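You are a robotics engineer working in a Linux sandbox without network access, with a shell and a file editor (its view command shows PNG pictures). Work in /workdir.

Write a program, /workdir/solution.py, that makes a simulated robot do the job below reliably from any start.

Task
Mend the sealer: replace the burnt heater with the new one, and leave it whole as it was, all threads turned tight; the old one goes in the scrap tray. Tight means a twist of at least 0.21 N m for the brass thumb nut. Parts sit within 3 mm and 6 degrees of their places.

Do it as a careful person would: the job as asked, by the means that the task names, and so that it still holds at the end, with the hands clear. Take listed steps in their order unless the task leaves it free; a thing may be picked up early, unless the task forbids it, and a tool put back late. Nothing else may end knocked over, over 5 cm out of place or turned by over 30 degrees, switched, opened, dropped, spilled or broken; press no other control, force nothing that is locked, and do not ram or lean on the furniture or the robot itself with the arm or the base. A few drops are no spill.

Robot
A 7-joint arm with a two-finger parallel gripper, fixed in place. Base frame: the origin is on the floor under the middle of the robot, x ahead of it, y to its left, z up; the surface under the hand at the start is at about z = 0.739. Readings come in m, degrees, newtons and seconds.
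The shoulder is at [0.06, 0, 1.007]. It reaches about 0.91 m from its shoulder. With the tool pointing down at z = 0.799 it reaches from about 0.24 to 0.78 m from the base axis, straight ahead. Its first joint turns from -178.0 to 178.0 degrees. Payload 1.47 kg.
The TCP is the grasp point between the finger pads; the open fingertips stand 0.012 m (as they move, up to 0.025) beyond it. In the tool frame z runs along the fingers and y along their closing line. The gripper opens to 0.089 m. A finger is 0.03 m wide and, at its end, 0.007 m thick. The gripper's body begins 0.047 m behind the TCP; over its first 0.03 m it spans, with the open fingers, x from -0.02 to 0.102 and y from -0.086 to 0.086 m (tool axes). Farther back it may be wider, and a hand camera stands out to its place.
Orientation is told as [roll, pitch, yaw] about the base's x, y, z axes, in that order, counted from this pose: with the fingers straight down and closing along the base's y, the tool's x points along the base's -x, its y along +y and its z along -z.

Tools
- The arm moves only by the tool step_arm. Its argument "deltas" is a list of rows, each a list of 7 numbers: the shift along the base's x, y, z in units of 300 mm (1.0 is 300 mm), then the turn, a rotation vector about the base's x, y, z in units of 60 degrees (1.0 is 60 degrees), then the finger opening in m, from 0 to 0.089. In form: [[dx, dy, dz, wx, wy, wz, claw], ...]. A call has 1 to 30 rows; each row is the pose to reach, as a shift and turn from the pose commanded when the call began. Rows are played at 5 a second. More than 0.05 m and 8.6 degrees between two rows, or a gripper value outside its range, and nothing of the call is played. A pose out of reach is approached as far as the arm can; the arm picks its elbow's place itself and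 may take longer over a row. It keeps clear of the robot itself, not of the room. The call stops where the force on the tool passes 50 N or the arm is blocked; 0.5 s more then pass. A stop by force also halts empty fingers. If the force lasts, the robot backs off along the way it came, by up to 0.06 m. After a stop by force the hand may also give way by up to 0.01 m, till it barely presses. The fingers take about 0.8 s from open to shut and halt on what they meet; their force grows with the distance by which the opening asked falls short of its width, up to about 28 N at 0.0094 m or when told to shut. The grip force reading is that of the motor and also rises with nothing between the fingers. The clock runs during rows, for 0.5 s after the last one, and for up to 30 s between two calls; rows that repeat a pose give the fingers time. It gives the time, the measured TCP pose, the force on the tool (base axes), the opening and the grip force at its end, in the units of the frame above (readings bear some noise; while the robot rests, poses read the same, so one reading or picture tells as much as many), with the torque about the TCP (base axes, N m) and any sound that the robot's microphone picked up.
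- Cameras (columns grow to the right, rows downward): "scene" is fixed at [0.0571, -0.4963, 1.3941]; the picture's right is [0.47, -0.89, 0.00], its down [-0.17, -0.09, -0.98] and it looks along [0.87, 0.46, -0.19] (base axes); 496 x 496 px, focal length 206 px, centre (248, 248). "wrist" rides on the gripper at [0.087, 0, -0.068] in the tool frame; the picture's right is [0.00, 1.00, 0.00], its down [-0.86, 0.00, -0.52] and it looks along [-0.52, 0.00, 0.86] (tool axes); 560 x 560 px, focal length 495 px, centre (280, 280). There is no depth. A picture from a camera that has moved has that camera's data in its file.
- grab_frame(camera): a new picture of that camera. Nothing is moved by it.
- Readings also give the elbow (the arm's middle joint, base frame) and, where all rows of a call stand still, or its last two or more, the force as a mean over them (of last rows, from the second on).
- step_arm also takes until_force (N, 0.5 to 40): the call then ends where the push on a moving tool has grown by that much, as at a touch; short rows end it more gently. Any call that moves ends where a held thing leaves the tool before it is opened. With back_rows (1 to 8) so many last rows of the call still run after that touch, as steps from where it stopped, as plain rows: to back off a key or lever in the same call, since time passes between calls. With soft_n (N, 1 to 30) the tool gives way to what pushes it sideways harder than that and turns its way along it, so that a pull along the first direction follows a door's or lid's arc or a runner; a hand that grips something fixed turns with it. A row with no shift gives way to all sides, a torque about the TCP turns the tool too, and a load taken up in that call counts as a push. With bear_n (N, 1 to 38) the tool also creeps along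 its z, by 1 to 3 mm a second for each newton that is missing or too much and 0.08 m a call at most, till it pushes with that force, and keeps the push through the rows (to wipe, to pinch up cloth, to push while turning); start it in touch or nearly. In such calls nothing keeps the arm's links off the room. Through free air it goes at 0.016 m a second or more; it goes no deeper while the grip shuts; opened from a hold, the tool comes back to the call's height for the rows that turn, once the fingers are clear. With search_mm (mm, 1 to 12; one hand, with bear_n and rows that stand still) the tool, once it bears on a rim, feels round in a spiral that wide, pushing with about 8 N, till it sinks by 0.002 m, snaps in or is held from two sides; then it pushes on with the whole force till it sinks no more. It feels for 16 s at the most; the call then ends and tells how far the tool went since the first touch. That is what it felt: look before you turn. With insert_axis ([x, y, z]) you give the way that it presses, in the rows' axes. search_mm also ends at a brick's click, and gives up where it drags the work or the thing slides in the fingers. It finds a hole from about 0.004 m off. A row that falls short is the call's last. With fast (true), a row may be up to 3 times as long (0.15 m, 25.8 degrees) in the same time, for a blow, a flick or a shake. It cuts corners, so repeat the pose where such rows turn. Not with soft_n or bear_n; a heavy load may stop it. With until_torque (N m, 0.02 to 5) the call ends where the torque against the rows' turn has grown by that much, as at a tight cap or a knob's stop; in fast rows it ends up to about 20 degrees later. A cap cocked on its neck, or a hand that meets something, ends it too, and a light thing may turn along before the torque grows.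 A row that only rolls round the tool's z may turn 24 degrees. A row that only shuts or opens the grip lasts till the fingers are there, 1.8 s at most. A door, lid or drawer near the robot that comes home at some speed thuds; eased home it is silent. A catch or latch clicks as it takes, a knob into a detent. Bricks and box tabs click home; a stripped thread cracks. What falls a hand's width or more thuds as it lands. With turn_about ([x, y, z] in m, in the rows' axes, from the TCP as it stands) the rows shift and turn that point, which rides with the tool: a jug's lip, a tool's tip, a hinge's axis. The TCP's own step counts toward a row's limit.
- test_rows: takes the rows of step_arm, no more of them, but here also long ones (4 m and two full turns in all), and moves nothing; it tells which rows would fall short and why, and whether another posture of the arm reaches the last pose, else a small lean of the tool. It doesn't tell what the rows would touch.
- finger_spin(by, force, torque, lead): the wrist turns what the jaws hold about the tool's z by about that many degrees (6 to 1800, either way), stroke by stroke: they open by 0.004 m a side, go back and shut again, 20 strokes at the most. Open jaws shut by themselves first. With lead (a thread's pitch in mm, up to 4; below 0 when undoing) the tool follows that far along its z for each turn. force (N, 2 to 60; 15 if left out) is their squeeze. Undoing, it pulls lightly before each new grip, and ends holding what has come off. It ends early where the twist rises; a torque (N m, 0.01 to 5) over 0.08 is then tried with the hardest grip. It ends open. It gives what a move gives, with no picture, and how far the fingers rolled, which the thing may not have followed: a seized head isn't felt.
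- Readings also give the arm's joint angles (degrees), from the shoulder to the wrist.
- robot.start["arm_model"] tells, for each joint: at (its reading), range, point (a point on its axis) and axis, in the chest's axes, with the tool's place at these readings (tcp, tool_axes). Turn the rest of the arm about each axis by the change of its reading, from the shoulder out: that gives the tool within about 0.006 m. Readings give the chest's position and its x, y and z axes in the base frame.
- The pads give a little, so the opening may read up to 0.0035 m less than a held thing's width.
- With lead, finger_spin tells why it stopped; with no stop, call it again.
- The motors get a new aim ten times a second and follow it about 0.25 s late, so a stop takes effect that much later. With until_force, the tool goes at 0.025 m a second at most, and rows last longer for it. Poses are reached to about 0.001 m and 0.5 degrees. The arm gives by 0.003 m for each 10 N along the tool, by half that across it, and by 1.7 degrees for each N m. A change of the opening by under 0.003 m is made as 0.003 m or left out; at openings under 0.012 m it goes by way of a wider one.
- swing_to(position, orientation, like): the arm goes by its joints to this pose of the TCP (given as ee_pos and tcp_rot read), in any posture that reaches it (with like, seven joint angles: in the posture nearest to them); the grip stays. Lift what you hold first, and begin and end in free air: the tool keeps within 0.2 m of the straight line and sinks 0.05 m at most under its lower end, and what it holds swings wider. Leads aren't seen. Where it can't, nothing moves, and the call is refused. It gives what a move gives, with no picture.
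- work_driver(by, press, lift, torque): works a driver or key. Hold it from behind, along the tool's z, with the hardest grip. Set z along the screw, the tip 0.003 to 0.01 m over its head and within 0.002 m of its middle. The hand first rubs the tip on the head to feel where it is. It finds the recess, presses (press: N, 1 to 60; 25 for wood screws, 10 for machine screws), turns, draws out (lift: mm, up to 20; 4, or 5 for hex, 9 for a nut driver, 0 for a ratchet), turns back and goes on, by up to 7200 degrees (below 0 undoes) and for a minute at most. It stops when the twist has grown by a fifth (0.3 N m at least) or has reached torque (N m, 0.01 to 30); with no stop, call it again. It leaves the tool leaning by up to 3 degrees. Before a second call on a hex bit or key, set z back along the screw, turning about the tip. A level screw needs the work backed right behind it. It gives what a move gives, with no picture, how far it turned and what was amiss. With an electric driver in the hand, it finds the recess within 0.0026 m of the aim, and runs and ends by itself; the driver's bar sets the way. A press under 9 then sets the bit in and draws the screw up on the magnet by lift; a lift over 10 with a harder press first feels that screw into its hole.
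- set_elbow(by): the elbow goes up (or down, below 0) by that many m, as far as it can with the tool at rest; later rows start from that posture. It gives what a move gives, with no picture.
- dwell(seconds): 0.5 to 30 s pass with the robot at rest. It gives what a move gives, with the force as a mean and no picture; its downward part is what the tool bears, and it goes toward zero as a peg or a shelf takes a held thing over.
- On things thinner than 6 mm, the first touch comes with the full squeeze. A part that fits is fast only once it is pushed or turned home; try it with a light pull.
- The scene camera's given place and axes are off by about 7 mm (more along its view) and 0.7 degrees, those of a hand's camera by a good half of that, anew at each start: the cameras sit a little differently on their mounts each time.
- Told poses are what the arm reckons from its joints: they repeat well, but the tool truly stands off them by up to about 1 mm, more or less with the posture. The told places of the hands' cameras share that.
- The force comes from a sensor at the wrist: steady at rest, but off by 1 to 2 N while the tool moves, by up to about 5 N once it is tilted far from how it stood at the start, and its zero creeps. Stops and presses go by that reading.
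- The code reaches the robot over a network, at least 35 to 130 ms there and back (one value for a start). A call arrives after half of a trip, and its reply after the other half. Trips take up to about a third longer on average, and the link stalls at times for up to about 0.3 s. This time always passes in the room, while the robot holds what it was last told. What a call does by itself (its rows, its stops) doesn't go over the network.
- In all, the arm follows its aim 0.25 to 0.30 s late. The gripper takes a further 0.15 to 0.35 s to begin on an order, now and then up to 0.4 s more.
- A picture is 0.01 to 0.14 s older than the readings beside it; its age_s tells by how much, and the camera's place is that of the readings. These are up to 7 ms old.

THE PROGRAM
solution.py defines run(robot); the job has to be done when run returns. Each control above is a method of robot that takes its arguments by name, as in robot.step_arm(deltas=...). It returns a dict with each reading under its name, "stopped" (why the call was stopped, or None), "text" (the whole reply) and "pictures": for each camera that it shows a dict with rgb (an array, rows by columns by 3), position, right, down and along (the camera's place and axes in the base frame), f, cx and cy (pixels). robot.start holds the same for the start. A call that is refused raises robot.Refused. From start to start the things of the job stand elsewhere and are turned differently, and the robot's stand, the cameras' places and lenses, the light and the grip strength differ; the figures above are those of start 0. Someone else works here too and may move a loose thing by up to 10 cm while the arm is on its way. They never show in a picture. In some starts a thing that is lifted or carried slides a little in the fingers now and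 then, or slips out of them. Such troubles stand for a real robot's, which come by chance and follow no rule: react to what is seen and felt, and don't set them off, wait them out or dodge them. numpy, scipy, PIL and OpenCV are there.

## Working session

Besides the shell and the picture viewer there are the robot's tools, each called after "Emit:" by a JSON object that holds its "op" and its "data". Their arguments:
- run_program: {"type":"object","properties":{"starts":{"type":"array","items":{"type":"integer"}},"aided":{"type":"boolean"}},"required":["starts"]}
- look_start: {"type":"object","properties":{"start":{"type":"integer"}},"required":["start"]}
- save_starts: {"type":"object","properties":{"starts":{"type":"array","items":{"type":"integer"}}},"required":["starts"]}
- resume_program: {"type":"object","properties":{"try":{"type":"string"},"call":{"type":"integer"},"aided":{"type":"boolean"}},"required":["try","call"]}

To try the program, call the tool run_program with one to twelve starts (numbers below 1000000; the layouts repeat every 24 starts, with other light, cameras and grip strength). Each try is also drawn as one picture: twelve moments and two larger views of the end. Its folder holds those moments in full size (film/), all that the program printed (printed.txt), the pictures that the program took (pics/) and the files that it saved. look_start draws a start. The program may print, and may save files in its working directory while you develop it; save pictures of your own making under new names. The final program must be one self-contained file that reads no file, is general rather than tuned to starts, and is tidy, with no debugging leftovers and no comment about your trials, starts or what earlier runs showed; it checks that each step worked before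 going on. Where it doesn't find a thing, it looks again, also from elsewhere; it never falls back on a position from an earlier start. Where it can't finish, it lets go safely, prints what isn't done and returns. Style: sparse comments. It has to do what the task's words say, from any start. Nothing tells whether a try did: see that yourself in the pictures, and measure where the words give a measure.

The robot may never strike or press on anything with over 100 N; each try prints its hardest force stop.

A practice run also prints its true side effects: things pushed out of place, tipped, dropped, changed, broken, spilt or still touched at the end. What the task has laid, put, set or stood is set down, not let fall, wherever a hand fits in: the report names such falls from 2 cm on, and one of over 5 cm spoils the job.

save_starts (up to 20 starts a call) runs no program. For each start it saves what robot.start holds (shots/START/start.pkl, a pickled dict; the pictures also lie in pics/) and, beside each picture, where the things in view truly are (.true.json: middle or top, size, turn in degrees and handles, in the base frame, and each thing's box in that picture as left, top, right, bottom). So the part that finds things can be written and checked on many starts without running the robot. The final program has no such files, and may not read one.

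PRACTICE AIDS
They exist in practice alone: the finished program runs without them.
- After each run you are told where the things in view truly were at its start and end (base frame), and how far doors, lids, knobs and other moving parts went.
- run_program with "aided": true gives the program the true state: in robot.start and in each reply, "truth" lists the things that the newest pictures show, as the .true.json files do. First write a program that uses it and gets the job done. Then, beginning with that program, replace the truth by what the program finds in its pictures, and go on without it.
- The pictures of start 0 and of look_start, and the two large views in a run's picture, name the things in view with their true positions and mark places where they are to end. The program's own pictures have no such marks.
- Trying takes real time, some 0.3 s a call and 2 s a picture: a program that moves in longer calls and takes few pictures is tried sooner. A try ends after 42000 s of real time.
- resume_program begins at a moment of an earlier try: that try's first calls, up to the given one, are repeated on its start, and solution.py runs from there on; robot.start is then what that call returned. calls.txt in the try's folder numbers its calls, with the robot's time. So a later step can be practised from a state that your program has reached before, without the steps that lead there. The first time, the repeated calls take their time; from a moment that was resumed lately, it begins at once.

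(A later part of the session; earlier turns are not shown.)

```bash
cd /workdir && wc -l src/*.py && cat build.sh && cat src/a_head.py src/b_view.py src/c_arm.py
```

```text
   84 src/a_head.py
  301 src/b_view.py
  135 src/c_arm.py
  167 src/d_parts.py
  235 src/e_place.py
  397 src/f_hand.py
  193 src/g_job.py
   78 src/z_dev.py
 1590 total
#!/bin/sh
# build.sh [final]
cd /workdir
if [ "$1" = final ]; then cat src/[a-y]_*.py > solution.py; else cat src/*.py > solution.py; fi
python3 -c "import ast;ast.parse(open('solution.py').read());exec(open('solution.py').read())"
"""Replace the burnt heater of the fin wheel sealer."""
from collections import namedtuple
from itertools import combinations

import cv2
import numpy as np
from scipy import ndimage
from scipy.optimize import least_squares
from scipy.spatial import cKDTree
from scipy.spatial.transform import Rotation

UP = np.array([0.0, 0.0, 1.0])
DOWN = np.diag([-1.0, 1.0, -1.0])
OPEN = 0.089
BENCH_GUESS = 0.74

# The sealer, in metres from its middle and above the bench.
STUD_U, SHAFT_U = 0.1, 0.0345
BASE_TOP, BRIDGE_TOP, NUT_TOP, STUD_TOP = 0.04, 0.122, 0.137, 0.139
NUT_RIM, BEARING_RIM = 0.0137, 0.007


class Failure(Exception):
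    """A step that could not be done."""


def turn(vector):
    return Rotation.from_rotvec(vector, degrees=True).as_matrix()


def turn_between(start, end):
    return Rotation.from_matrix(end @ start.T).as_rotvec(degrees=True)


def heading(yaw):
    return turn(UP * yaw)[:, 0]


def yaw_of(vector):
    return float(np.degrees(np.arctan2(vector[1], vector[0])))


def wrap(angle, period=360.0):
    return (angle + period / 2) % period - period / 2


def is_near(point, others, distance=0.015):
    return any(np.linalg.norm((point - other)[:2]) < distance for other in others)


def hand_axes(yaw, lean=0.0):
    """Tool axes with the camera facing yaw; lean swings the fingertips to the camera's side."""
    return turn(UP * yaw) @ turn([0.0, lean, 0.0]) @ DOWN


def tip_length(gap):
    """How far the fingertips stand beyond the TCP; they move on an arc."""
    return np.sqrt(0.055 ** 2 - (gap / 2 - 0.009) ** 2) - 0.03


def circle(radius, count=72):
    """Points and outward normals of a circle in the x-y plane."""
    angles = np.linspace(0, 2 * np.pi, count, endpoint=False)
    normals = np.stack([np.cos(angles), np.sin(angles), 0 * angles], -1)
    return radius * normals, normals


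def polygon(corners, spacing):
    """Points and outward normals along a counter-clockwise polygon in the x-y plane."""
    points, normals = [], []
    for a, b in zip(corners, np.roll(corners, -1, 0)):
        length = np.linalg.norm(b - a)
        for t in np.linspace(0, 1, int(length / spacing) + 3)[1:-1]:
            points.append([*(a + t * (b - a)), 0.0])
            normals.append([(b - a)[1] / length, (a - b)[0] / length, 0.0])
    return np.array(points), np.array(normals)


def rectangle(length, width, spacing):
    return polygon(np.array([[1, 1], [-1, 1], [-1, -1], [1, -1]]) * [length / 2, width / 2], spacing)


def lattice(*axes):
    return np.stack(np.meshgrid(*axes, indexing="ij"), -1).reshape(-1, len(axes))


def white_balanced(rgb):
    """Take out the colour cast, judged by the nearly grey mid tones."""
    small = cv2.resize(rgb, (70, 70), interpolation=cv2.INTER_AREA).reshape(-1, 3)
    greys = small[(small.min(1) > 0.7 * small.max(1)) & (small.min(1) > 35) & (small.max(1) < 160)]
    if len(greys) < 100:
        return rgb
    return rgb / np.median(greys / greys.mean(1, keepdims=True), axis=0)


class View:
    """A wrist picture with the hand's pose; `mount` is the shared correction of the camera's seat."""

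    CLEAR, FINGER = 1, 2

    def __init__(self, picture, tcp, axes, gap, mount):
        self.rgb = white_balanced(cv2.GaussianBlur(np.asarray(picture["rgb"], np.float32), (0, 0), 0.6))
        self.focal = picture["f"]
        self.middle = np.array([picture["cx"], picture["cy"]]) - 0.5
        self.told_eye = np.array(picture["position"], float)
        self.told_axes = np.array([picture["right"], picture["down"], picture["along"]], float).T
        self.tcp, self.tool, self.gap, self.mount = tcp, axes, gap, mount
        self.cover = np.full(self.rgb.shape[:2], self.CLEAR, np.uint8)
        tip = tip_length(gap)
        for side in (-1, 1):
            inner = gap / 2 - 0.001
            pad = lattice([-0.017, 0.017], [inner, inner + 0.013], [tip - 0.04, tip + 0.002])
            link = lattice([-0.019, 0.019], [inner, inner + 0.04], [-0.04, tip - 0.035])
            for box in (pad, link):
                pixels = self.project(tcp + box * [1, side, 1] @ axes.T)
                cv2.fillConvexPoly(self.cover, cv2.convexHull(pixels.astype(np.int32)), self.FINGER)

    @property
    def eye(self):
        return self.told_eye + self.told_axes @ self.mount[:3]

    @property
    def axes(self):
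        return self.told_axes @ turn(self.mount[3:])

    def project(self, points):
        local = (points - self.eye) @ self.axes
        return self.middle + self.focal * local[..., :2] / np.maximum(local[..., 2:], 0.005)

    def ground(self, pixels, height):
        """Where the rays through these pixels meet a level plane."""
        flat = (pixels - self.middle) / self.focal
        rays = np.concatenate([flat, np.ones_like(flat[..., :1])], -1) @ self.axes.T
        return self.eye + rays * (height - self.eye[2]) / rays[..., 2:]

    def shade(self, bodies):
        """The pixels that these bodies, each given as points, cover."""
        mask = np.zeros(self.cover.shape, np.uint8)
        for points in bodies:
            if len(points):
                cv2.fillConvexPoly(mask, cv2.convexHull(self.project(points).round().astype(np.int32)), 1)
        return mask > 0

    def sample(self, points):
        """Colours at these points, and which of them are in sight."""
        pixels = self.project(points).astype(np.float32)
        grid = pixels if pixels.ndim == 3 else pixels[None]
        colours = cv2.remap(self.rgb, grid, None, cv2.INTER_CUBIC, borderMode=cv2.BORDER_REPLICATE)
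        cover = cv2.remap(self.cover, grid, None, cv2.INTER_NEAREST).reshape(points.shape[:-1])
        between = np.abs((points - self.tcp) @ self.tool[:, 1]) < self.gap / 2 + 0.002
        return colours.reshape(points.shape), (cover == self.CLEAR) | (cover == self.FINGER) & between


def level_grid(centre, half, cell):
    steps = np.arange(-half, half + cell / 2, cell)
    return centre + lattice(steps, steps, [0.0]).reshape(len(steps), len(steps), 3)


def is_yellow(rgb):
    r, g, b = np.moveaxis(rgb, -1, 0)
    return (r > 30) & (g > 0.42 * r) & (g < 1.05 * r) & (b < 0.62 * g) & (b < 0.5 * r)


def is_brass(rgb):
    r, g, b = np.moveaxis(rgb, -1, 0)
    return is_yellow(rgb) | (np.minimum(r, g) > 200) & (b < 0.88 * g)


def is_red(rgb):
    r, g, b = np.moveaxis(rgb, -1, 0)
    return (r > 60) & (g < 0.42 * r) & (b < 0.45 * r) & (g - b < 0.17 * r)


def is_blue(rgb):
    r, g, b = np.moveaxis(rgb, -1, 0)
    return (b > 35) & (b > 1.25 * r) & (g > 1.1 * r)


def is_dark(rgb):
    return rgb.max(-1) < 75


def is_grey(rgb):
    return rgb.min(-1) > 0.6 * rgb.max(-1)


def shifted_sum(maps, layers, offsets):
    """Sum of maps[layer], each read at its offset."""
    pad = int(np.abs(offsets).max()) + 1
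    padded = np.pad(maps, ((0, 0), (pad, pad), (pad, pad)))
    rows, cols = maps.shape[1:]
    total = np.zeros((rows, cols), np.float32)
    for layer, (i, j) in zip(layers, np.rint(offsets).astype(int) + pad):
        total += padded[layer, i:i + rows, j:j + cols]
    return total


def match_outline(view, outline, face, colour, centre, half, cell, yaws=(0.0,), count=3):
    """Best (score, place, yaw) of a level outline near centre whose face points have that colour."""
    points, normals = outline
    grid = level_grid(centre, half + np.linalg.norm(points, axis=1).max(), cell)
    rgb, seen = view.sample(grid)
    tone = np.log(cv2.GaussianBlur(rgb, (0, 0), 0.7).clip(0) + 25)
    down, across = np.gradient(tone, axis=(0, 1))
    inside = ndimage.binary_erosion(seen, iterations=2)
    edges = []
    for angle in np.arange(16) * np.pi / 16:
        along = np.linalg.norm(down * np.cos(angle) + across * np.sin(angle), axis=-1)
        aside = np.linalg.norm(across * np.cos(angle) - down * np.sin(angle), axis=-1)
        strength = (along - 2 * aside).clip(0)
        edges.append(np.where(inside, strength / (strength + 0.04), 0.25))
    edges = np.array(edges, np.float32)
    tinted = np.where(seen, colour(rgb), 0.5).astype(np.float32)[None]
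    best, best_yaw = np.zeros(seen.shape), np.zeros(seen.shape)
    for yaw in yaws:
        spin = turn(UP * yaw).T
        facing = normals @ spin
        layers = np.rint(np.arctan2(facing[:, 1], facing[:, 0]) * 16 / np.pi).astype(int) % 16
        score = shifted_sum(edges, layers, (points @ spin)[:, :2] / cell) / len(points)
        score *= shifted_sum(tinted, [0] * len(face), (face @ spin)[:, :2] / cell) / len(face)
        best_yaw[score > best] = yaw
        best = np.maximum(best, score)
    best[np.abs(grid - centre).max(-1) > half] = 0.0
    peaks = np.argwhere((best == ndimage.maximum_filter(best, int(0.02 / cell))) & (best > 0.2))
    peaks = sorted(map(tuple, peaks), key=lambda at: -best[at])[:count]
    return [(best[at], grid[at], best_yaw[at]) for at in peaks]


def trace_edges(view, points, normals, span):
    """For each point the offset along its normal to the clearest edge, and that edge's strength."""
    steps = np.linspace(-span, span, 41)
    rgb, seen = view.sample(points[:, None] + normals[:, None] * steps[:, None])
    slope = ndimage.gaussian_filter1d(np.sqrt(rgb.clip(0) + 10), 1.5, axis=1, order=1, mode="nearest")
    pixel = np.linalg.norm(points - view.eye, axis=1) / view.focal
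    slope = np.linalg.norm(slope, axis=-1) * pixel[:, None] / (steps[1] - steps[0])
    best = np.argmax(slope * (1 - 0.5 * (steps / span) ** 2), axis=1)
    rows = np.arange(len(points))
    for _ in range(4):
        best = best.clip(1, len(steps) - 2)
        best += np.argmax(slope[rows[:, None], best[:, None] + [-1, 0, 1]], axis=1) - 1
    peaked = (best > 0) & (best < len(steps) - 1)
    return steps[best], slope[rows, best] * peaked, seen.all(axis=1)


def fit_outline(view, outline, place, yaw=0.0, turns=False, span=0.002):
    """Settle a level outline on the picture's edges: place, yaw and the share of it that fits."""
    pixel = np.linalg.norm(place - view.eye) / view.focal
    growth, share = 0.0, 0.0
    for reach in (max(span, 3 * pixel), max(span / 2, 2.5 * pixel), 2.5 * pixel):
        points, normals = (part @ turn(UP * yaw).T for part in outline)
        offsets, strength, seen = trace_edges(view, place + points + growth * normals, normals, reach)
        used = seen & (strength > 0.12)
        if used.sum() < 0.25 * len(points):
            return place, yaw, 0.0
        terms = np.column_stack([normals[:, :2], np.ones(len(points)), np.cross(points, normals)[:, 2] * turns])
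        weights = used.astype(float)
        for _ in range(8):
            step = np.linalg.lstsq(terms * weights[:, None], offsets * weights, rcond=None)[0]
            errors = (offsets - terms @ step) / pixel
            weights = used / np.sqrt(1 + (errors / 0.5) ** 2)
        place = place + [step[0], step[1], 0.0]
        growth += step[2]
        yaw += np.degrees(step[3])
        share = (used & (np.abs(errors) < 1.2)).sum() / max(seen.sum(), 0.6 * len(points))
    return place, yaw, share


class Sealer:
    """The sealer's frame: origin on the bench, yaw facing away from the robot, u to the left."""

    def __init__(self, origin, yaw):
        self.origin, self.yaw = np.array(origin, float), yaw

    def at(self, u=0.0, back=0.0, height=0.0):
        return self.origin + heading(self.yaw + 90) * u + heading(self.yaw) * back + UP * height

    def points(self, local):
        return self.origin + local @ np.array([heading(self.yaw + 90), heading(self.yaw), UP])


def spot_sealer(views, bench):
    """Two brass nuts the right way apart over a blue base, or None."""
    nuts = []
    for view in views:
        centre = view.ground(view.middle, bench + NUT_TOP)
        nuts += match_outline(view, circle(NUT_RIM, 32), circle(0.009, 12)[0], is_brass, centre, 0.33, 0.0015)
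    base = lattice([-0.1, -0.09, -0.08, 0.08, 0.09, 0.1], [-0.028, -0.02, 0.02, 0.028], [BASE_TOP])
    best, best_score = None, 0.0
    for (first, a, _), (second, b, _) in combinations(nuts, 2):
        misfit = abs(np.linalg.norm(a - b) - 2 * STUD_U)
        if misfit > 0.016 or min(first, second) < 0.5:
            continue
        origin = (a + b) / 2 - UP * NUT_TOP
        sealer = Sealer(origin, yaw_of(origin) + wrap(yaw_of(a - b) + 90 - yaw_of(origin), 180))
        samples = [view.sample(sealer.points(base)) for view in views]
        blue = np.any([is_blue(rgb) & seen for rgb, seen in samples], axis=0).mean()
        if blue > 0.3 and first + second + blue - 10 * misfit > best_score:
            best, best_score = sealer, first + second + blue - 10 * misfit
    return best


class BenchMap:
    """Which cells of the bench around the sealer look bare, and where the leaflet stands."""

    CELL, HALF = 0.004, 0.6

    def __init__(self, views, sealer):
        self.grid = level_grid(sealer.origin, self.HALF, self.CELL)
        self.bare = np.zeros(self.grid.shape[:2], bool)
        self.white = self.bare.copy()
        near = np.linalg.norm(self.grid - sealer.origin, axis=-1) < 0.25
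        samples = [view.sample(self.grid) for view in views]
        level = np.median(np.concatenate([rgb[seen & near].mean(-1) for rgb, seen in samples]))
        for rgb, seen in samples:
            tone = cv2.blur(rgb, (3, 3))
            light = tone.mean(-1)
            even = ndimage.morphological_gradient(light, 3) < 0.25 * level
            neutral = tone.min(-1) > 0.8 * tone.max(-1)
            self.bare |= ndimage.binary_opening(seen & even & neutral & (light > 0.45 * level) & (light < 1.6 * level),
                                                iterations=4)
            self.white |= seen & is_grey(rgb) & (rgb.mean(-1) > 1.6 * level)
        labels = ndimage.label(self.bare)[0]
        self.bare = labels == np.bincount(labels[near & self.bare], minlength=2).argmax()
        hull = cv2.convexHull(np.argwhere(self.bare)[:, ::-1].astype(np.int32))
        top = cv2.fillConvexPoly(np.zeros(self.bare.shape, np.uint8), hull, 1)
        self.edge_distance = ndimage.distance_transform_edt(np.pad(top, 1))[1:-1, 1:-1] * self.CELL

    def margin(self, points):
        """How far these points lie inside the part of the bench that was seen."""
        cells = np.rint((points - self.grid[0, 0])[..., :2] / self.CELL).astype(int).clip(0, len(self.grid) - 1)
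        return self.edge_distance[cells[..., 0], cells[..., 1]]

    def leaflet(self, facing):
        """Points on the leaflet's two sheets, found by its white front edge with bare bench around."""
        sheet = lattice([0.006, 0.012], np.linspace(-0.2, 0.2, 21), [0.0])
        front = lattice([-0.02], np.linspace(-0.2, 0.2, 21), [0.0])
        ends = lattice([0.0, 0.01], [-0.26, -0.24, 0.24, 0.26], [0.0])
        maps = np.array([self.white, self.bare], np.float32)
        best = (0.0, None, None)
        for yaw in facing + np.arange(-40, 41, 2.0):
            white, before, beside = (shifted_sum(maps, [layer] * len(points), (points @ turn(UP * yaw).T)[:, :2] / self.CELL)
                                     / len(points) for layer, points in ((0, sheet), (1, front), (1, ends)))
            score = white * (0.3 + before) * (0.3 + beside) * (self.edge_distance > 0.0)
            if score.max() > best[0]:
                best = (score.max(), self.grid[np.unravel_index(score.argmax(), score.shape)], yaw)
        score, foot, yaw = best
        if score < 0.3:
            return np.zeros((0, 3))
        slope, along = lattice(np.linspace(-1, 1, 29), np.linspace(-0.22, 0.22, 23)).T
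        return foot + np.column_stack([0.096 * (1 + slope), along, 0.265 * (1 - np.abs(slope))]) @ turn(UP * yaw).T


def calibrate(views, sealer, mount, height_known):
    """Fit the camera's seat and the sealer's pose to the nuts and bearings; gives the error in pixels."""
    marks = [(u, NUT_TOP, NUT_RIM) for u in (-STUD_U, STUD_U)]
    bearings = [(u, BRIDGE_TOP, BEARING_RIM) for u in (-SHAFT_U, SHAFT_U)]
    bench = sealer.origin[2]
    error = np.inf
    for rough in (True, False):
        sightings = []
        for view in views:
            for u, height, radius in marks if rough else marks + bearings:
                place = sealer.at(u, 0, height)
                if rough:
                    found = match_outline(view, circle(radius, 32), circle(0.009, 12)[0], is_brass, place, 0.025, 0.001)
                    if not found or found[0][0] < 0.4:
                        continue
                    place = found[0][1]
                place, _, share = fit_outline(view, circle(radius), place, span=0.002 if rough else 0.0008)
                if share > 0.6 and view.sample(place + circle(radius)[0])[1].mean() > 0.85:
                    sightings.append((view, u, height, view.project(place), 1.0 if height == NUT_TOP else 0.4))
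        if len(sightings) < max(3, len(views)):
            return np.inf

        def misfit(state):
            mount[:], sealer.origin[:], sealer.yaw = state[:6], state[6:9], state[9]
            seen = [(view.project(sealer.at(u, 0, height)) - pixel) * weight
                    for view, u, height, pixel, weight in sightings]
            beliefs = [state[:3] / 0.006, state[3:6] / 0.6, [(state[8] - bench) / (0.0001 if height_known else 0.015)]]
            return np.concatenate(seen + beliefs)

        fit = least_squares(misfit, [*mount, *sealer.origin, sealer.yaw], loss="soft_l1",
                            x_scale=[0.001] * 3 + [0.3] * 3 + [0.001] * 3 + [0.3])
        error = np.sqrt(np.mean(misfit(fit.x)[:2 * len(sightings)] ** 2))
    return error


SHOULDER = np.array([0.06, 0.0, 1.007])
ARM_SPAN, HAND_LENGTH, WRIST_OFFSET = 0.649, 0.2467, 0.076


def azimuth(point):
    return yaw_of(point - SHOULDER)


def spare_reach(tcp, axes):
    to_shoulder = SHOULDER - (tcp - HAND_LENGTH * axes[:, 2])
    along = to_shoulder @ axes[:, 2]
    return ARM_SPAN - np.hypot(along, np.linalg.norm(to_shoulder - along * axes[:, 2]) - WRIST_OFFSET)


def hand_yaw(axes):
    return yaw_of(axes[:, 1]) - 90


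def wrist_roll(tcp, axes):
    """About what the last joint reads with the elbow up."""
    return wrap(azimuth(tcp) - hand_yaw(axes) + 180)


def leaned_into_reach(tcp, axes):
    for lean in range(0, 60, 2):
        leaned = turn(heading(azimuth(tcp) - 90) * lean) @ axes
        if spare_reach(tcp, leaned) > 0.012:
            break
    return tcp, leaned


def drawn_into_reach(tcp, axes):
    inward = -heading(azimuth(tcp))
    for distance in np.arange(0, 0.3, 0.003):
        if spare_reach(tcp + inward * distance, axes) > 0.004:
            break
    return tcp + inward * distance, axes


def hand_clearance(tcp, axes, gap, obstacles):
    """Least distance from the fingers, and from the rest of the hand, to the obstacle points."""
    local = (obstacles - tcp) @ axes
    local[:, 1] = np.abs(local[:, 1])
    tip, inner = tip_length(gap), gap / 2
    boxes = np.array([[[-0.015, inner, tip - 0.035], [0.015, inner + 0.011, tip]],
                      [[-0.02, inner, -0.06], [0.02, max(0.06, inner + 0.042), tip - 0.035]],
                      [[-0.04, 0.0, -0.3], [0.04, 0.06, -0.077]],
                      [[-0.02, 0.0, -0.14], [0.11, 0.045, -0.047]]])
    outside = np.maximum(boxes[:, None, 0] - local, local - boxes[:, None, 1])
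    distances = (np.linalg.norm(outside.clip(0), axis=-1) + outside.max(-1).clip(None, 0)).min(1)
    return distances[0], distances[1:].min()


def path_between(start, end, step=0.04, angle=8.0):
    """Poses along a straight line that turn the way round which the last joint allows."""
    (a, a_axes), (b, b_axes) = start, end
    spin = azimuth(b) - azimuth(a) - wrist_roll(b, b_axes) + wrist_roll(a, a_axes)
    tilt = turn_between(a_axes, turn(-UP * spin) @ b_axes)
    count = int(max(np.linalg.norm(b - a) / step, np.linalg.norm(tilt + UP * spin) / angle)) + 1
    return [(a + (b - a) * t, turn(UP * spin * t) @ turn(tilt * t) @ a_axes)
            for t in np.arange(1, count + 1) / count]


class Arm:
    """Absolute moves on top of the robot's relative ones."""

    def __init__(self, robot):
        self.robot = robot
        self.mount = np.zeros(6)
        self.claw = OPEN
        self.read(robot.start)
        self.aim, self.aim_axes = self.tcp, self.axes

    def read(self, reply):
        self.tcp = np.array(reply["ee_pos"], float)
        self.axes = Rotation.from_euler("xyz", reply["tcp_rot"], degrees=True).as_matrix() @ DOWN
        self.force = np.array(reply.get("mean force", reply["wrist_force"]), float)
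        self.torque = np.array(reply["torque"], float)
        self.gap = reply["finger_gap"]
        self.joints = reply["joint angles"]

    def follow(self, poses, rest=0, **options):
        """Play these poses; gives the reason if the robot stopped on the way."""
        poses = list(poses) + [poses[-1]] * rest
        while poses:
            rows = []
            for tcp, axes in poses[:30]:
                spin = turn_between(self.aim_axes, axes)
                if np.linalg.norm(spin) > 150:
                    break
                rows.append([*map(float, (tcp - self.aim) / 0.3), *map(float, spin / 60), self.claw])
            reply = self.robot.step_arm(deltas=rows, **options)
            self.read(reply)
            self.aim, self.aim_axes = poses[len(rows) - 1]
            poses = poses[len(rows):]
            short = np.linalg.norm(self.aim - self.tcp) > 0.012 or self.aim_axes[:, 2] @ self.axes[:, 2] < 0.995
            if reply["stopped"] or short:
                self.aim, self.aim_axes = self.tcp, self.axes
                return reply["stopped"] or "the arm fell short"
        return None

    def move(self, tcp=None, axes=None, step=0.04, angle=8.0, rest=0, **options):
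        end = (self.aim if tcp is None else tcp, self.aim_axes if axes is None else axes)
        return self.follow(path_between((self.aim, self.aim_axes), end, step, angle), rest, **options)

    def travel(self, tcp=None, axes=None, **options):
        stopped = self.move(tcp, axes, **options)
        if stopped:
            raise Failure(f"a move was stopped ({stopped})")

    def jaws(self, opening):
        self.claw = float(min(opening, OPEN))
        self.follow([(self.aim, self.aim_axes)])

    def swing(self, tcp, axes):
        """Go by the joints, into the posture with the elbow up."""
        angles = Rotation.from_matrix(axes @ DOWN).as_euler("xyz", degrees=True)
        like = [azimuth(tcp), 10.0, 0.0, 75.0, 0.0, 75.0, wrist_roll(tcp, axes)]
        reply = self.robot.swing_to(position=tcp.tolist(), orientation=angles.tolist(), like=like)
        self.read(reply)
        self.aim, self.aim_axes = self.tcp, self.axes

    @property
    def wound_up(self):
        return abs(self.joints[2]) > 80

    def raise_elbow(self):
        if abs(self.joints[2]) > 45:
            self.read(self.robot.set_elbow(by=0.25))

    def look(self):
        reply = self.robot.grab_frame(camera="wrist")
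        return View(reply["pictures"]["wrist"], self.tcp, self.axes, self.gap, self.mount)
```

```bash
cd /workdir && cat src/d_parts.py
```

```text
def joined(*outlines):
    return tuple(np.concatenate(part) for part in zip(*outlines))


def hole(outline, x=0.0):
    return outline[0] + [x, 0.0, 0.0], -outline[1]


# size: length, breadth, height; width: across the grip; depth: of the fingertips below the top;
# outline, face, colour: how the top looks; period: the turn after which it is the same again, 0 if round.
Kind = namedtuple("Kind", "size width depth outline face colour period")
NUT = Kind((0.03, 0.03, 0.015), 0.0295, 0.0125, joined(circle(NUT_RIM, 60), hole(circle(0.004, 16))),
           circle(0.009, 12)[0], is_brass, 0)
UPTURNED = NUT._replace(depth=0.0135, outline=joined(circle(0.0085, 40), hole(circle(0.004, 16))),
                        face=circle(0.0065, 12)[0])
COLLAR = Kind((0.032, 0.032, 0.012), 0.032, 0.01, joined(circle(0.0157, 60), hole(circle(0.0115, 40))),
              circle(0.0137, 16)[0], is_brass, 0)
WHEEL = Kind((0.068, 0.068, 0.027), 0.036, 0.0125,
             joined(circle(0.0177, 60), hole(polygon(circle(0.0112, 6)[0][:, :2], 0.0016))),
             circle(0.0145, 16)[0], is_grey, 60)
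HEATER = Kind((0.055, 0.055, 0.022), 0.055, 0.015, joined(circle(0.027, 72), hole(circle(0.011, 36))),
              circle(0.019, 16)[0], is_red, 0)
BURNT = HEATER._replace(colour=is_dark)
BRIDGE = Kind((0.228, 0.028, 0.01), 0.028, 0.0085,
              joined(rectangle(0.228, 0.028, 0.006), *(hole(circle(BEARING_RIM, 24), u) for u in (-SHAFT_U, SHAFT_U)),
                     *(hole(circle(0.005, 16), u) for u in (-STUD_U, STUD_U))),
              lattice([-0.08, -0.06, 0.0, 0.06, 0.08], [-0.007, 0.007], [0.0]), is_grey, 180)
EDGEWAYS = Kind((0.228, 0.01, 0.028), 0.01, 0.008, rectangle(0.228, 0.01, 0.004),
                lattice(np.linspace(-0.1, 0.1, 9), [0.0], [0.0]), is_grey, 180)
TRAY = Kind((0.12, 0.1, 0.03), 0.0, 0.0, rectangle(0.12, 0.1, 0.006),
            lattice([-0.045, 0.0, 0.045], [-0.035, 0.0, 0.035], [0.0]), is_yellow, 180)
TRAY_FLOOR = 0.004

Sighting = namedtuple("Sighting", "score place yaw")


class Part:
    """A loose thing: `place` is the middle of its top, `seat` where that is in the sealer."""

    def __init__(self, name, kind, seat=None, seat_yaw=0.0, pin_top=None, fitted=True):
        self.name, self.kind = name, kind
        self.seat, self.seat_yaw, self.pin_top = seat, seat_yaw, pin_top
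        self.place, self.yaw = (seat if fitted else None), seat_yaw
        self.fitted, self.lost = fitted, not fitted
        self.false_leads = []

    @property
    def seated(self):
        return self.fitted and abs(self.place[2] - self.seat[2]) < 0.0025

    def disturbed(self, place):
        self.place, self.lost, self.false_leads = place, True, []

    def missed(self, reason):
        """Note that the part is not as it seemed; gives the failure to raise."""
        self.lost = True
        self.false_leads.append(self.place)
        return Failure(f"the {self.name} {reason}")


class Hold:
    """How a part sits in the fingers."""

    def __init__(self, part, arm):
        tcp, axes = arm.tcp, arm.axes
        self.part, self.width = part, arm.gap
        self.offset = (part.place - tcp) @ axes * [1, 0, 1]
        self.lean = np.degrees(np.arccos(min(1.0, -axes[2, 2])))
        yaw = part.yaw
        if part.kind is not WHEEL:
            yaw += wrap(hand_yaw(axes) - yaw, part.kind.period or 360)
        self.axes = axes.T @ turn(UP * yaw)

    def pose(self, place, yaw):
        """The hand's pose that puts the part level at this place."""
        axes = turn(UP * yaw) @ self.axes.T
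        return place - axes @ self.offset, axes


def body_points(kind, place, yaw):
    length, breadth, height = kind.size
    if kind is TRAY:
        rim = np.concatenate([rectangle(length, breadth, 0.008)[0], rectangle(0.108, 0.088, 0.004)[0]])
    else:
        rim = circle(length / 2, 24)[0] if length == breadth else rectangle(length, breadth, 0.008)[0]
    rim = place + rim @ turn(UP * yaw).T
    return np.concatenate([rim - UP * height * share for share in (0.0, 0.5, 1.0)])


def sealer_points(sealer):
    local = [rectangle(0.285, 0.108, 0.008)[0] + UP * 0.006]
    local += [rectangle(0.232, 0.08, 0.008)[0] + UP * height for height in (0.024, BASE_TOP)]
    local.append(rectangle(0.228, 0.028, 0.008)[0] + UP * BRIDGE_TOP)
    for side in (-1, 1):
        local += [circle(0.034, 24)[0] + [side * SHAFT_U, 0, height] for height in (0.06, 0.085)]
        local += [circle(0.015, 10)[0] + [side * STUD_U, 0, height] for height in np.linspace(0.06, STUD_TOP, 6)]
    return sealer.points(np.concatenate(local))


def find_part(view, kind, centre, half):
    """Sightings of a level part whose top is as high as centre, the best first."""
    cell = np.clip(np.linalg.norm(centre - view.eye) / view.focal * 1.3, half / 200, None)
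    yaws = np.arange(0, kind.period, np.clip(np.degrees(2.5 * cell / kind.size[0]), 1.5, 4)) if kind.period else (0.0,)
    sightings = []
    for score, place, yaw in match_outline(view, kind.outline, kind.face, kind.colour, centre, half,
                                           max(cell, kind.size[0] / 150), yaws):
        place, yaw, _ = fit_outline(view, kind.outline, place, yaw, bool(kind.period), 0.001 + kind.size[0] / 150)
        sightings.append(Sighting(score, place, yaw))
    return sightings


def find_patches(view, kind, height, known):
    """Unexplained patches of about a part's colour and size: the place and the pixels of each."""
    level, tinted = np.median(view.rgb), kind.colour(view.rgb)
    warm = view.rgb[..., 0] > 1.5 * view.rgb[..., 2] + 2
    mask = (tinted | warm) & (np.abs(view.rgb - level).max(-1) > 0.4 * level)
    mask &= (view.cover == View.CLEAR) & ~ndimage.binary_dilation(view.shade(known), iterations=2)
    labels = ndimage.label(ndimage.binary_opening(ndimage.binary_closing(mask, iterations=2)))[0]
    patches = []
    for label in np.flatnonzero(np.bincount(labels.ravel())[1:] > 60) + 1:
        pixels = np.argwhere(labels == label)[:, ::-1]
        place = view.ground(pixels.mean(0), height)
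        sides = np.sort(cv2.minAreaRect(pixels.astype(np.int32))[1]) * ((place - view.eye) @ view.axes[:, 2]) / view.focal
        narrow, wide = sides / kind.size[0]
        if narrow > 0.25 and 0.6 < wide < 1.4 and tinted[labels == label].mean() > 0.2:
            patches.append((place, pixels))
    return patches


def fit_solid(kind, sights, place):
    """Middle and axis of the round part that shows these patches, or None."""
    radius, half = kind.size[0] / 2, kind.size[2] / 2
    rings = [(radius, half), (radius, -half)]
    if kind is NUT:
        rings = [(radius, half), (radius, half - 0.01), (0.0085, -half)]
    body = np.concatenate([circle(size, 36)[0] + UP * height for size, height in rings])
    directions = circle(1.0, 24)[0][:, :2].T
    extents = [(pixels @ directions).max(0) for _, pixels in sights]

    def axes_of(state):
        return turn(UP * state[3]) @ turn([0.0, state[4], 0.0])

    def misfit(state):
        points = state[:3] + body @ axes_of(state).T
        return np.concatenate([(view.project(points) @ directions).max(0) - extent
                               for (view, _), extent in zip(sights, extents)])

    fits = [least_squares(misfit, [*place, yaw, tilt], loss="soft_l1", x_scale=[0.001] * 3 + [4, 4], max_nfev=30)
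            for yaw in range(10, 360, 60) for tilt in (30, 90, 150)]
    best = min(fits, key=lambda fit: fit.cost)
    return (best.x[:3], axes_of(best.x)[:, 2]) if np.median(np.abs(best.fun)) < 2.5 else None


def grasp_pose(kind, place, yaw, lean):
    """The hand's pose with the fingers' lowest corner at the part's gripping depth."""
    axes = hand_axes(yaw, lean)
    depth = min(kind.depth + 0.00025 * lean, kind.size[2] - 0.0015, max(kind.depth, kind.size[2] - 0.0025))
    corner = place - UP * depth + heading(yaw) * 0.015 * np.cos(np.radians(lean)) * (1 - lean / 70)
    return corner - axes @ [-0.015, 0.0, tip_length(kind.width)], axes


def rim_pose(kind, middle, yaw, lean):
    """The hand's pose with the fingertips just past the middle of a part that does not lie flat."""
    axes = hand_axes(yaw, lean)
    return middle - axes[:, 2] * (tip_length(kind.size[0]) - kind.size[2] / 3), axes
```

```bash
cd /workdir && cat src/e_place.py
```

```text
# Distance and height from the shoulder, and the hand's lean, for each sweep over the bench.
SWEEPS = [(0.61, 0.26, 34), (0.52, 0.27, 18), (0.6, 0.2, 48)]
CAMERA, GAZE = np.array([0.087, 0.0, -0.068]), np.array([-0.52, 0.0, 0.86])
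PLAIN, FAINT = 0.5, 0.25

Option = namedtuple("Option", "cost tcp axes place yaw lean", defaults=(None, None, None))


class Workplace:
    """What is known of the bench, and how to look and move about it."""

    def __init__(self, robot):
        self.arm = Arm(robot)
        self.sealer = self.bench = self.hold = None
        self.leaflet = np.zeros((0, 3))
        self.fixtures, self.parts = [], []

    @property
    def held(self):
        return self.hold and self.hold.part

    def held_place(self):
        return self.arm.tcp + self.arm.axes @ self.hold.offset

    def obstacles(self, without=None):
        loose = [body_points(part.kind, part.place, part.yaw) for part in self.parts
                 if not (part.fitted or part.lost) and part not in (without, self.held)]
        return np.concatenate(self.fixtures + loose)

    def best_pose(self, options, gap, obstacles, rise=0.04):
        """The cheapest option that is in reach and leaves the hand room, or None."""
        best = None
        for option in sorted(options, key=lambda option: option.cost):
            cost, tcp, axes = option[:3]
            if best and cost >= best.cost:
                break
            reach = min(spare_reach(tcp, axes), spare_reach(tcp + UP * rise, axes))
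            roll = abs(wrist_roll(tcp, axes))
            wrist_too_low = axes[2, 2] > -0.6 and not 45 < roll < 115
            if reach < 0.005 or roll > 165 or wrist_too_low:
                continue
            fingers, body = hand_clearance(tcp, axes, gap, obstacles)
            if fingers < 0.001 or body < 0.004:
                continue
            cost += 400 * max(0, 0.008 - fingers) + 150 * max(0, 0.025 - body)
            cost += 150 * max(0, 0.02 - reach) + max(0, roll - 130) / 25
            if not best or cost < best.cost:
                best = option._replace(cost=cost)
        return best

    def room_at(self, tcp, axes, obstacles):
        gap = max(self.arm.gap, self.arm.claw)
        room = min(hand_clearance(tcp, axes, gap, obstacles))
        if self.hold:
            size = np.array(self.held.kind.size)
            local = (obstacles - tcp - axes @ self.hold.offset) @ axes @ self.hold.axes + UP * size[2] / 2
            room = min(room, np.linalg.norm((np.abs(local) - size / 2).clip(0), axis=1).min())
        if len(self.leaflet):
            room = min(room, min(hand_clearance(tcp, axes, gap, self.leaflet)) - 0.015)
        return room

    def go_over(self, tcp, axes):
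        """Rise, cross above everything on the bench and come down to a pose in free air."""
        arm = self.arm
        if arm.wound_up:
            self.stand_clear()
        hang = 0.045 if self.hold and self.held.kind is WHEEL else 0.035
        low = max(arm.aim[2], tcp[2], self.sealer.origin[2] + 0.045 + hang)
        high = max(low, self.sealer.origin[2] + STUD_TOP + 0.012 + hang)
        obstacles = self.obstacles()
        best, best_room = None, -np.inf
        for height, inward in ((low, 0.0), (high, 0.0), (high, 0.07), (high, 0.15), (high + 0.05, 0.25)):
            ends = [(np.array([*point[:2], height]), turned) for point, turned in ((arm.aim, arm.aim_axes), (tcp, axes))]
            inner = [(point - heading(azimuth(point)) * np.clip(np.hypot(*point[:2]) - 0.5, 0, inward), turned)
                     for point, turned in ends] if inward else []
            stops = [(arm.aim, arm.aim_axes), ends[0], *inner, ends[1], (tcp, axes)]
            for index in (1, -2):
                stops[index] = drawn_into_reach(*stops[index])
            legs = [path_between(a, b) for a, b in zip(stops, stops[1:])]
            room = min(min(self.room_at(*pose, obstacles), 10 * spare_reach(*pose)) for leg in legs[1:-1] for pose in leg)
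            if room > best_room:
                best, best_room = legs, room
            if room > (0.03 if height < high else 0.009):
                break
        stopped = arm.follow([pose for leg in best for pose in leg + leg[-1:]])
        if stopped:
            raise Failure(f"a move was stopped ({stopped})")
        arm.raise_elbow()

    def stand_clear(self):
        """Draw the hand up and in, and unwind the shoulder there if it has turned itself round."""
        arm = self.arm
        direction = azimuth(arm.tcp)
        tcp, axes = SHOULDER + heading(direction) * 0.47 + UP * 0.08, hand_axes(direction + 180)
        arm.move(*drawn_into_reach(np.array([*arm.aim[:2], tcp[2]]), arm.aim_axes))
        arm.move(tcp, axes)
        if arm.wound_up or np.linalg.norm(arm.tcp - tcp) > 0.02:
            arm.swing(tcp, axes)

    def sweep(self, distance, height, lean):
        arm, views = self.arm, []
        start = azimuth(arm.tcp)
        approach = self.go_over if self.bench else arm.swing
        approach(SHOULDER + heading(start) * 0.5 + UP * 0.24, hand_axes(start + 180, 20))
        for direction in np.linspace(-82, 62, 7)[::1 if start < -10 else -1]:
            arm.swing(SHOULDER + heading(direction) * distance + UP * height, hand_axes(direction + 180, lean))
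            arm.move()
            views.append(arm.look())
        return views

    def look_at(self, point, distance, spin=0, lean=30):
        """Pictures of a point from above: one, or none if the camera cannot get there."""
        direction, options = azimuth(point), []
        for slant in range(-30, 50, 5):
            axes = turn(heading(direction - 90) * slant) @ hand_axes(direction + 180 + spin, lean)
            tcp = point - axes @ (CAMERA + distance * GAZE)
            options.append(Option(abs(slant) / 10 + 40 * max(0, spare_reach(tcp, axes) - 0.22), tcp, axes))
        best = self.best_pose(options, OPEN, self.obstacles(), 0.0)
        if not best:
            return []
        self.arm.claw = OPEN
        self.go_over(best.tcp, best.axes)
        return [self.arm.look()]

    def note(self, part, sighting):
        part.place, part.lost = sighting.place, False
        if part.kind.period:
            part.yaw += wrap(sighting.yaw - part.yaw, part.kind.period)

    def sight(self, part, half, least=PLAIN):
        """Correct a part's place by a new picture."""
        view = self.arm.look()
        found = find_part(view, part.kind, part.place, half)
        if not found or found[0].score < least:
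            raise part.missed("is not where it was")
        self.note(part, found[0])
        boss = find_part(view, UPTURNED, part.place, 0.008) if part.kind is NUT else []
        if boss and boss[0].score > 0.41:
            part.kind, part.place = UPTURNED, boss[0].place

    def sight_on_pin(self, part, view, heights, least):
        """Look for a part on its shaft or stud, at about these heights above its seat."""
        sightings = []
        for height in heights:
            for found in find_part(view, part.kind, part.seat + UP * height, 0.006)[:1]:
                ray = found.place - view.eye
                place = view.eye + ray * ((part.seat - view.eye)[:2] @ ray[:2]) / (ray[:2] @ ray[:2])
                if found.score > least and np.linalg.norm((place - part.seat)[:2]) < 0.003:
                    sightings.append(found._replace(place=place))
        if sightings:
            self.note(part, max(sightings, key=lambda found: found.score))
        return bool(sightings)

    def recognise(self, part, views, least=PLAIN):
        """Take the likeliest sighting of a loose part in these pictures, if there is one."""
        others = [other.place for other in self.parts
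                  if not (other.name == part.name or other.lost or part.kind is TRAY or other.kind is TRAY)]
        best, best_score = None, least
        for view in views:
            centre = view.ground(view.middle, self.sealer.origin[2] + part.kind.size[2])
            hidden = view.shade(self.fixtures)
            for found in find_part(view, part.kind, centre, 0.65 * np.linalg.norm(centre - view.eye)):
                doubts = [np.linalg.norm((found.place - place)[:2]) < 0.015 for place in part.false_leads[-2:] + 4 * others]
                column, row = view.project(found.place).astype(int).clip(0, len(hidden) - 1)
                score = found.score - 0.1 * sum(doubts) - 0.25 * hidden[row, column]
                if score > best_score:
                    best, best_score = found, score
        if best:
            self.note(part, best)
        return bool(best)

    def search(self, part):
        """Sets of pictures in which a lost part may show, from ever farther off."""
        if part.place is not None:
            below = np.array([*part.place[:2], self.sealer.origin[2]])
            for distance, spin in ((0.32, 0), (0.4, 70), (0.4, -70)):
                yield self.look_at(below, distance, spin)
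        for sweep in SWEEPS:
            yield self.sweep(*sweep)

    def patches(self, part, view):
        """Patches that could be a brass or red part in any pose, leaving out known things of a like colour."""
        known = [body_points(other.kind, other.place, other.yaw) for other in self.parts
                 if not (other.lost or other is part or other.kind.colour is is_grey)]
        stack = np.concatenate([circle(0.03, 24)[0] + UP * BASE_TOP, circle(0.026, 24)[0] + UP * BRIDGE_TOP])
        known += [self.sealer.points(stack + [u, 0, 0]) for u in (-SHAFT_U, SHAFT_U)] + [self.leaflet]
        found = find_patches(view, part.kind, self.sealer.origin[2] + 0.02, known)
        return [(place, pixels) for place, pixels in found if self.bench.margin(place) > 0]

    def inspect(self, part, place):
        """Middle and axis of a round part near this place, by looks from three sides; or None."""
        sights = []
        for spin, lean in ((-80, 5), (0, 30), (80, 5)):
            for view in self.look_at(place, 0.26, spin, lean):
                sights += [(view, pixels) for seen, pixels in self.patches(part, view)
                           if np.linalg.norm(seen - place) < 0.035][:1]
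        return fit_solid(part.kind, sights, place) if len(sights) > 1 else None

    def measure_sealer(self):
        """Fix the sealer's pose and the camera's seat from close by; gives a picture of its front."""
        arm, sealer = self.arm, self.sealer
        left, right = hand_axes(sealer.yaw + 90), hand_axes(sealer.yaw - 90)

        def look_from(tcp, axes):
            arm.travel(*leaned_into_reach(tcp, axes), rest=2)
            return arm.look()

        for middle in np.linspace(azimuth(arm.tcp), azimuth(sealer.origin), 3)[1:]:
            arm.swing(SHOULDER + heading(middle) * 0.55 + UP * 0.2, hand_axes(middle + 180, 20))
        front = look_from(sealer.at(-0.06, -0.16, 0.23), turn(heading(sealer.yaw - 90) * 42) @ left)
        arm.swing(*leaned_into_reach(sealer.at(-0.04, -0.03, 0.27), left))
        views = [look_from(sealer.at(-0.04, -0.01, 0.27), left)]
        if calibrate([front] + views, sealer, arm.mount, False) > 1.5:
            raise Failure("the sealer could not be measured")
        views += [look_from(sealer.at(u, 0, 0.185), left) for u in (-STUD_U, STUD_U)]
        for axes in (left, right):
            arm.travel(*leaned_into_reach(sealer.at(0.04, -0.05, 0.27), axes))
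        views.append(look_from(sealer.at(0.04, -0.01, 0.27), right))
        views += [look_from(sealer.at(u, 0, 0.185), right) for u in (STUD_U, -STUD_U)]
        if calibrate([front] + views, sealer, arm.mount, False) > 1.0:
            raise Failure("the sealer could not be measured")
        arm.claw = 0.0
        arm.travel(sealer.at(0, 0, 0.185), right)
        arm.travel(sealer.at(0, 0, BRIDGE_TOP + tip_length(0) + 0.007), step=0.02, rest=1)
        if not arm.move(arm.aim - UP * 0.015, step=0.0008, until_force=3):
            raise Failure("the bridge was not felt")
        sealer.origin[2] = arm.tcp[2] - tip_length(0) - BRIDGE_TOP - 0.0003
        if calibrate(views, sealer, arm.mount, True) > 1.0:
            raise Failure("the bridge was not felt where it was seen")
        arm.travel(sealer.at(0, 0, 0.185), right)
        arm.claw = OPEN
        arm.travel(sealer.at(0, -0.06, 0.2))
        return front
```

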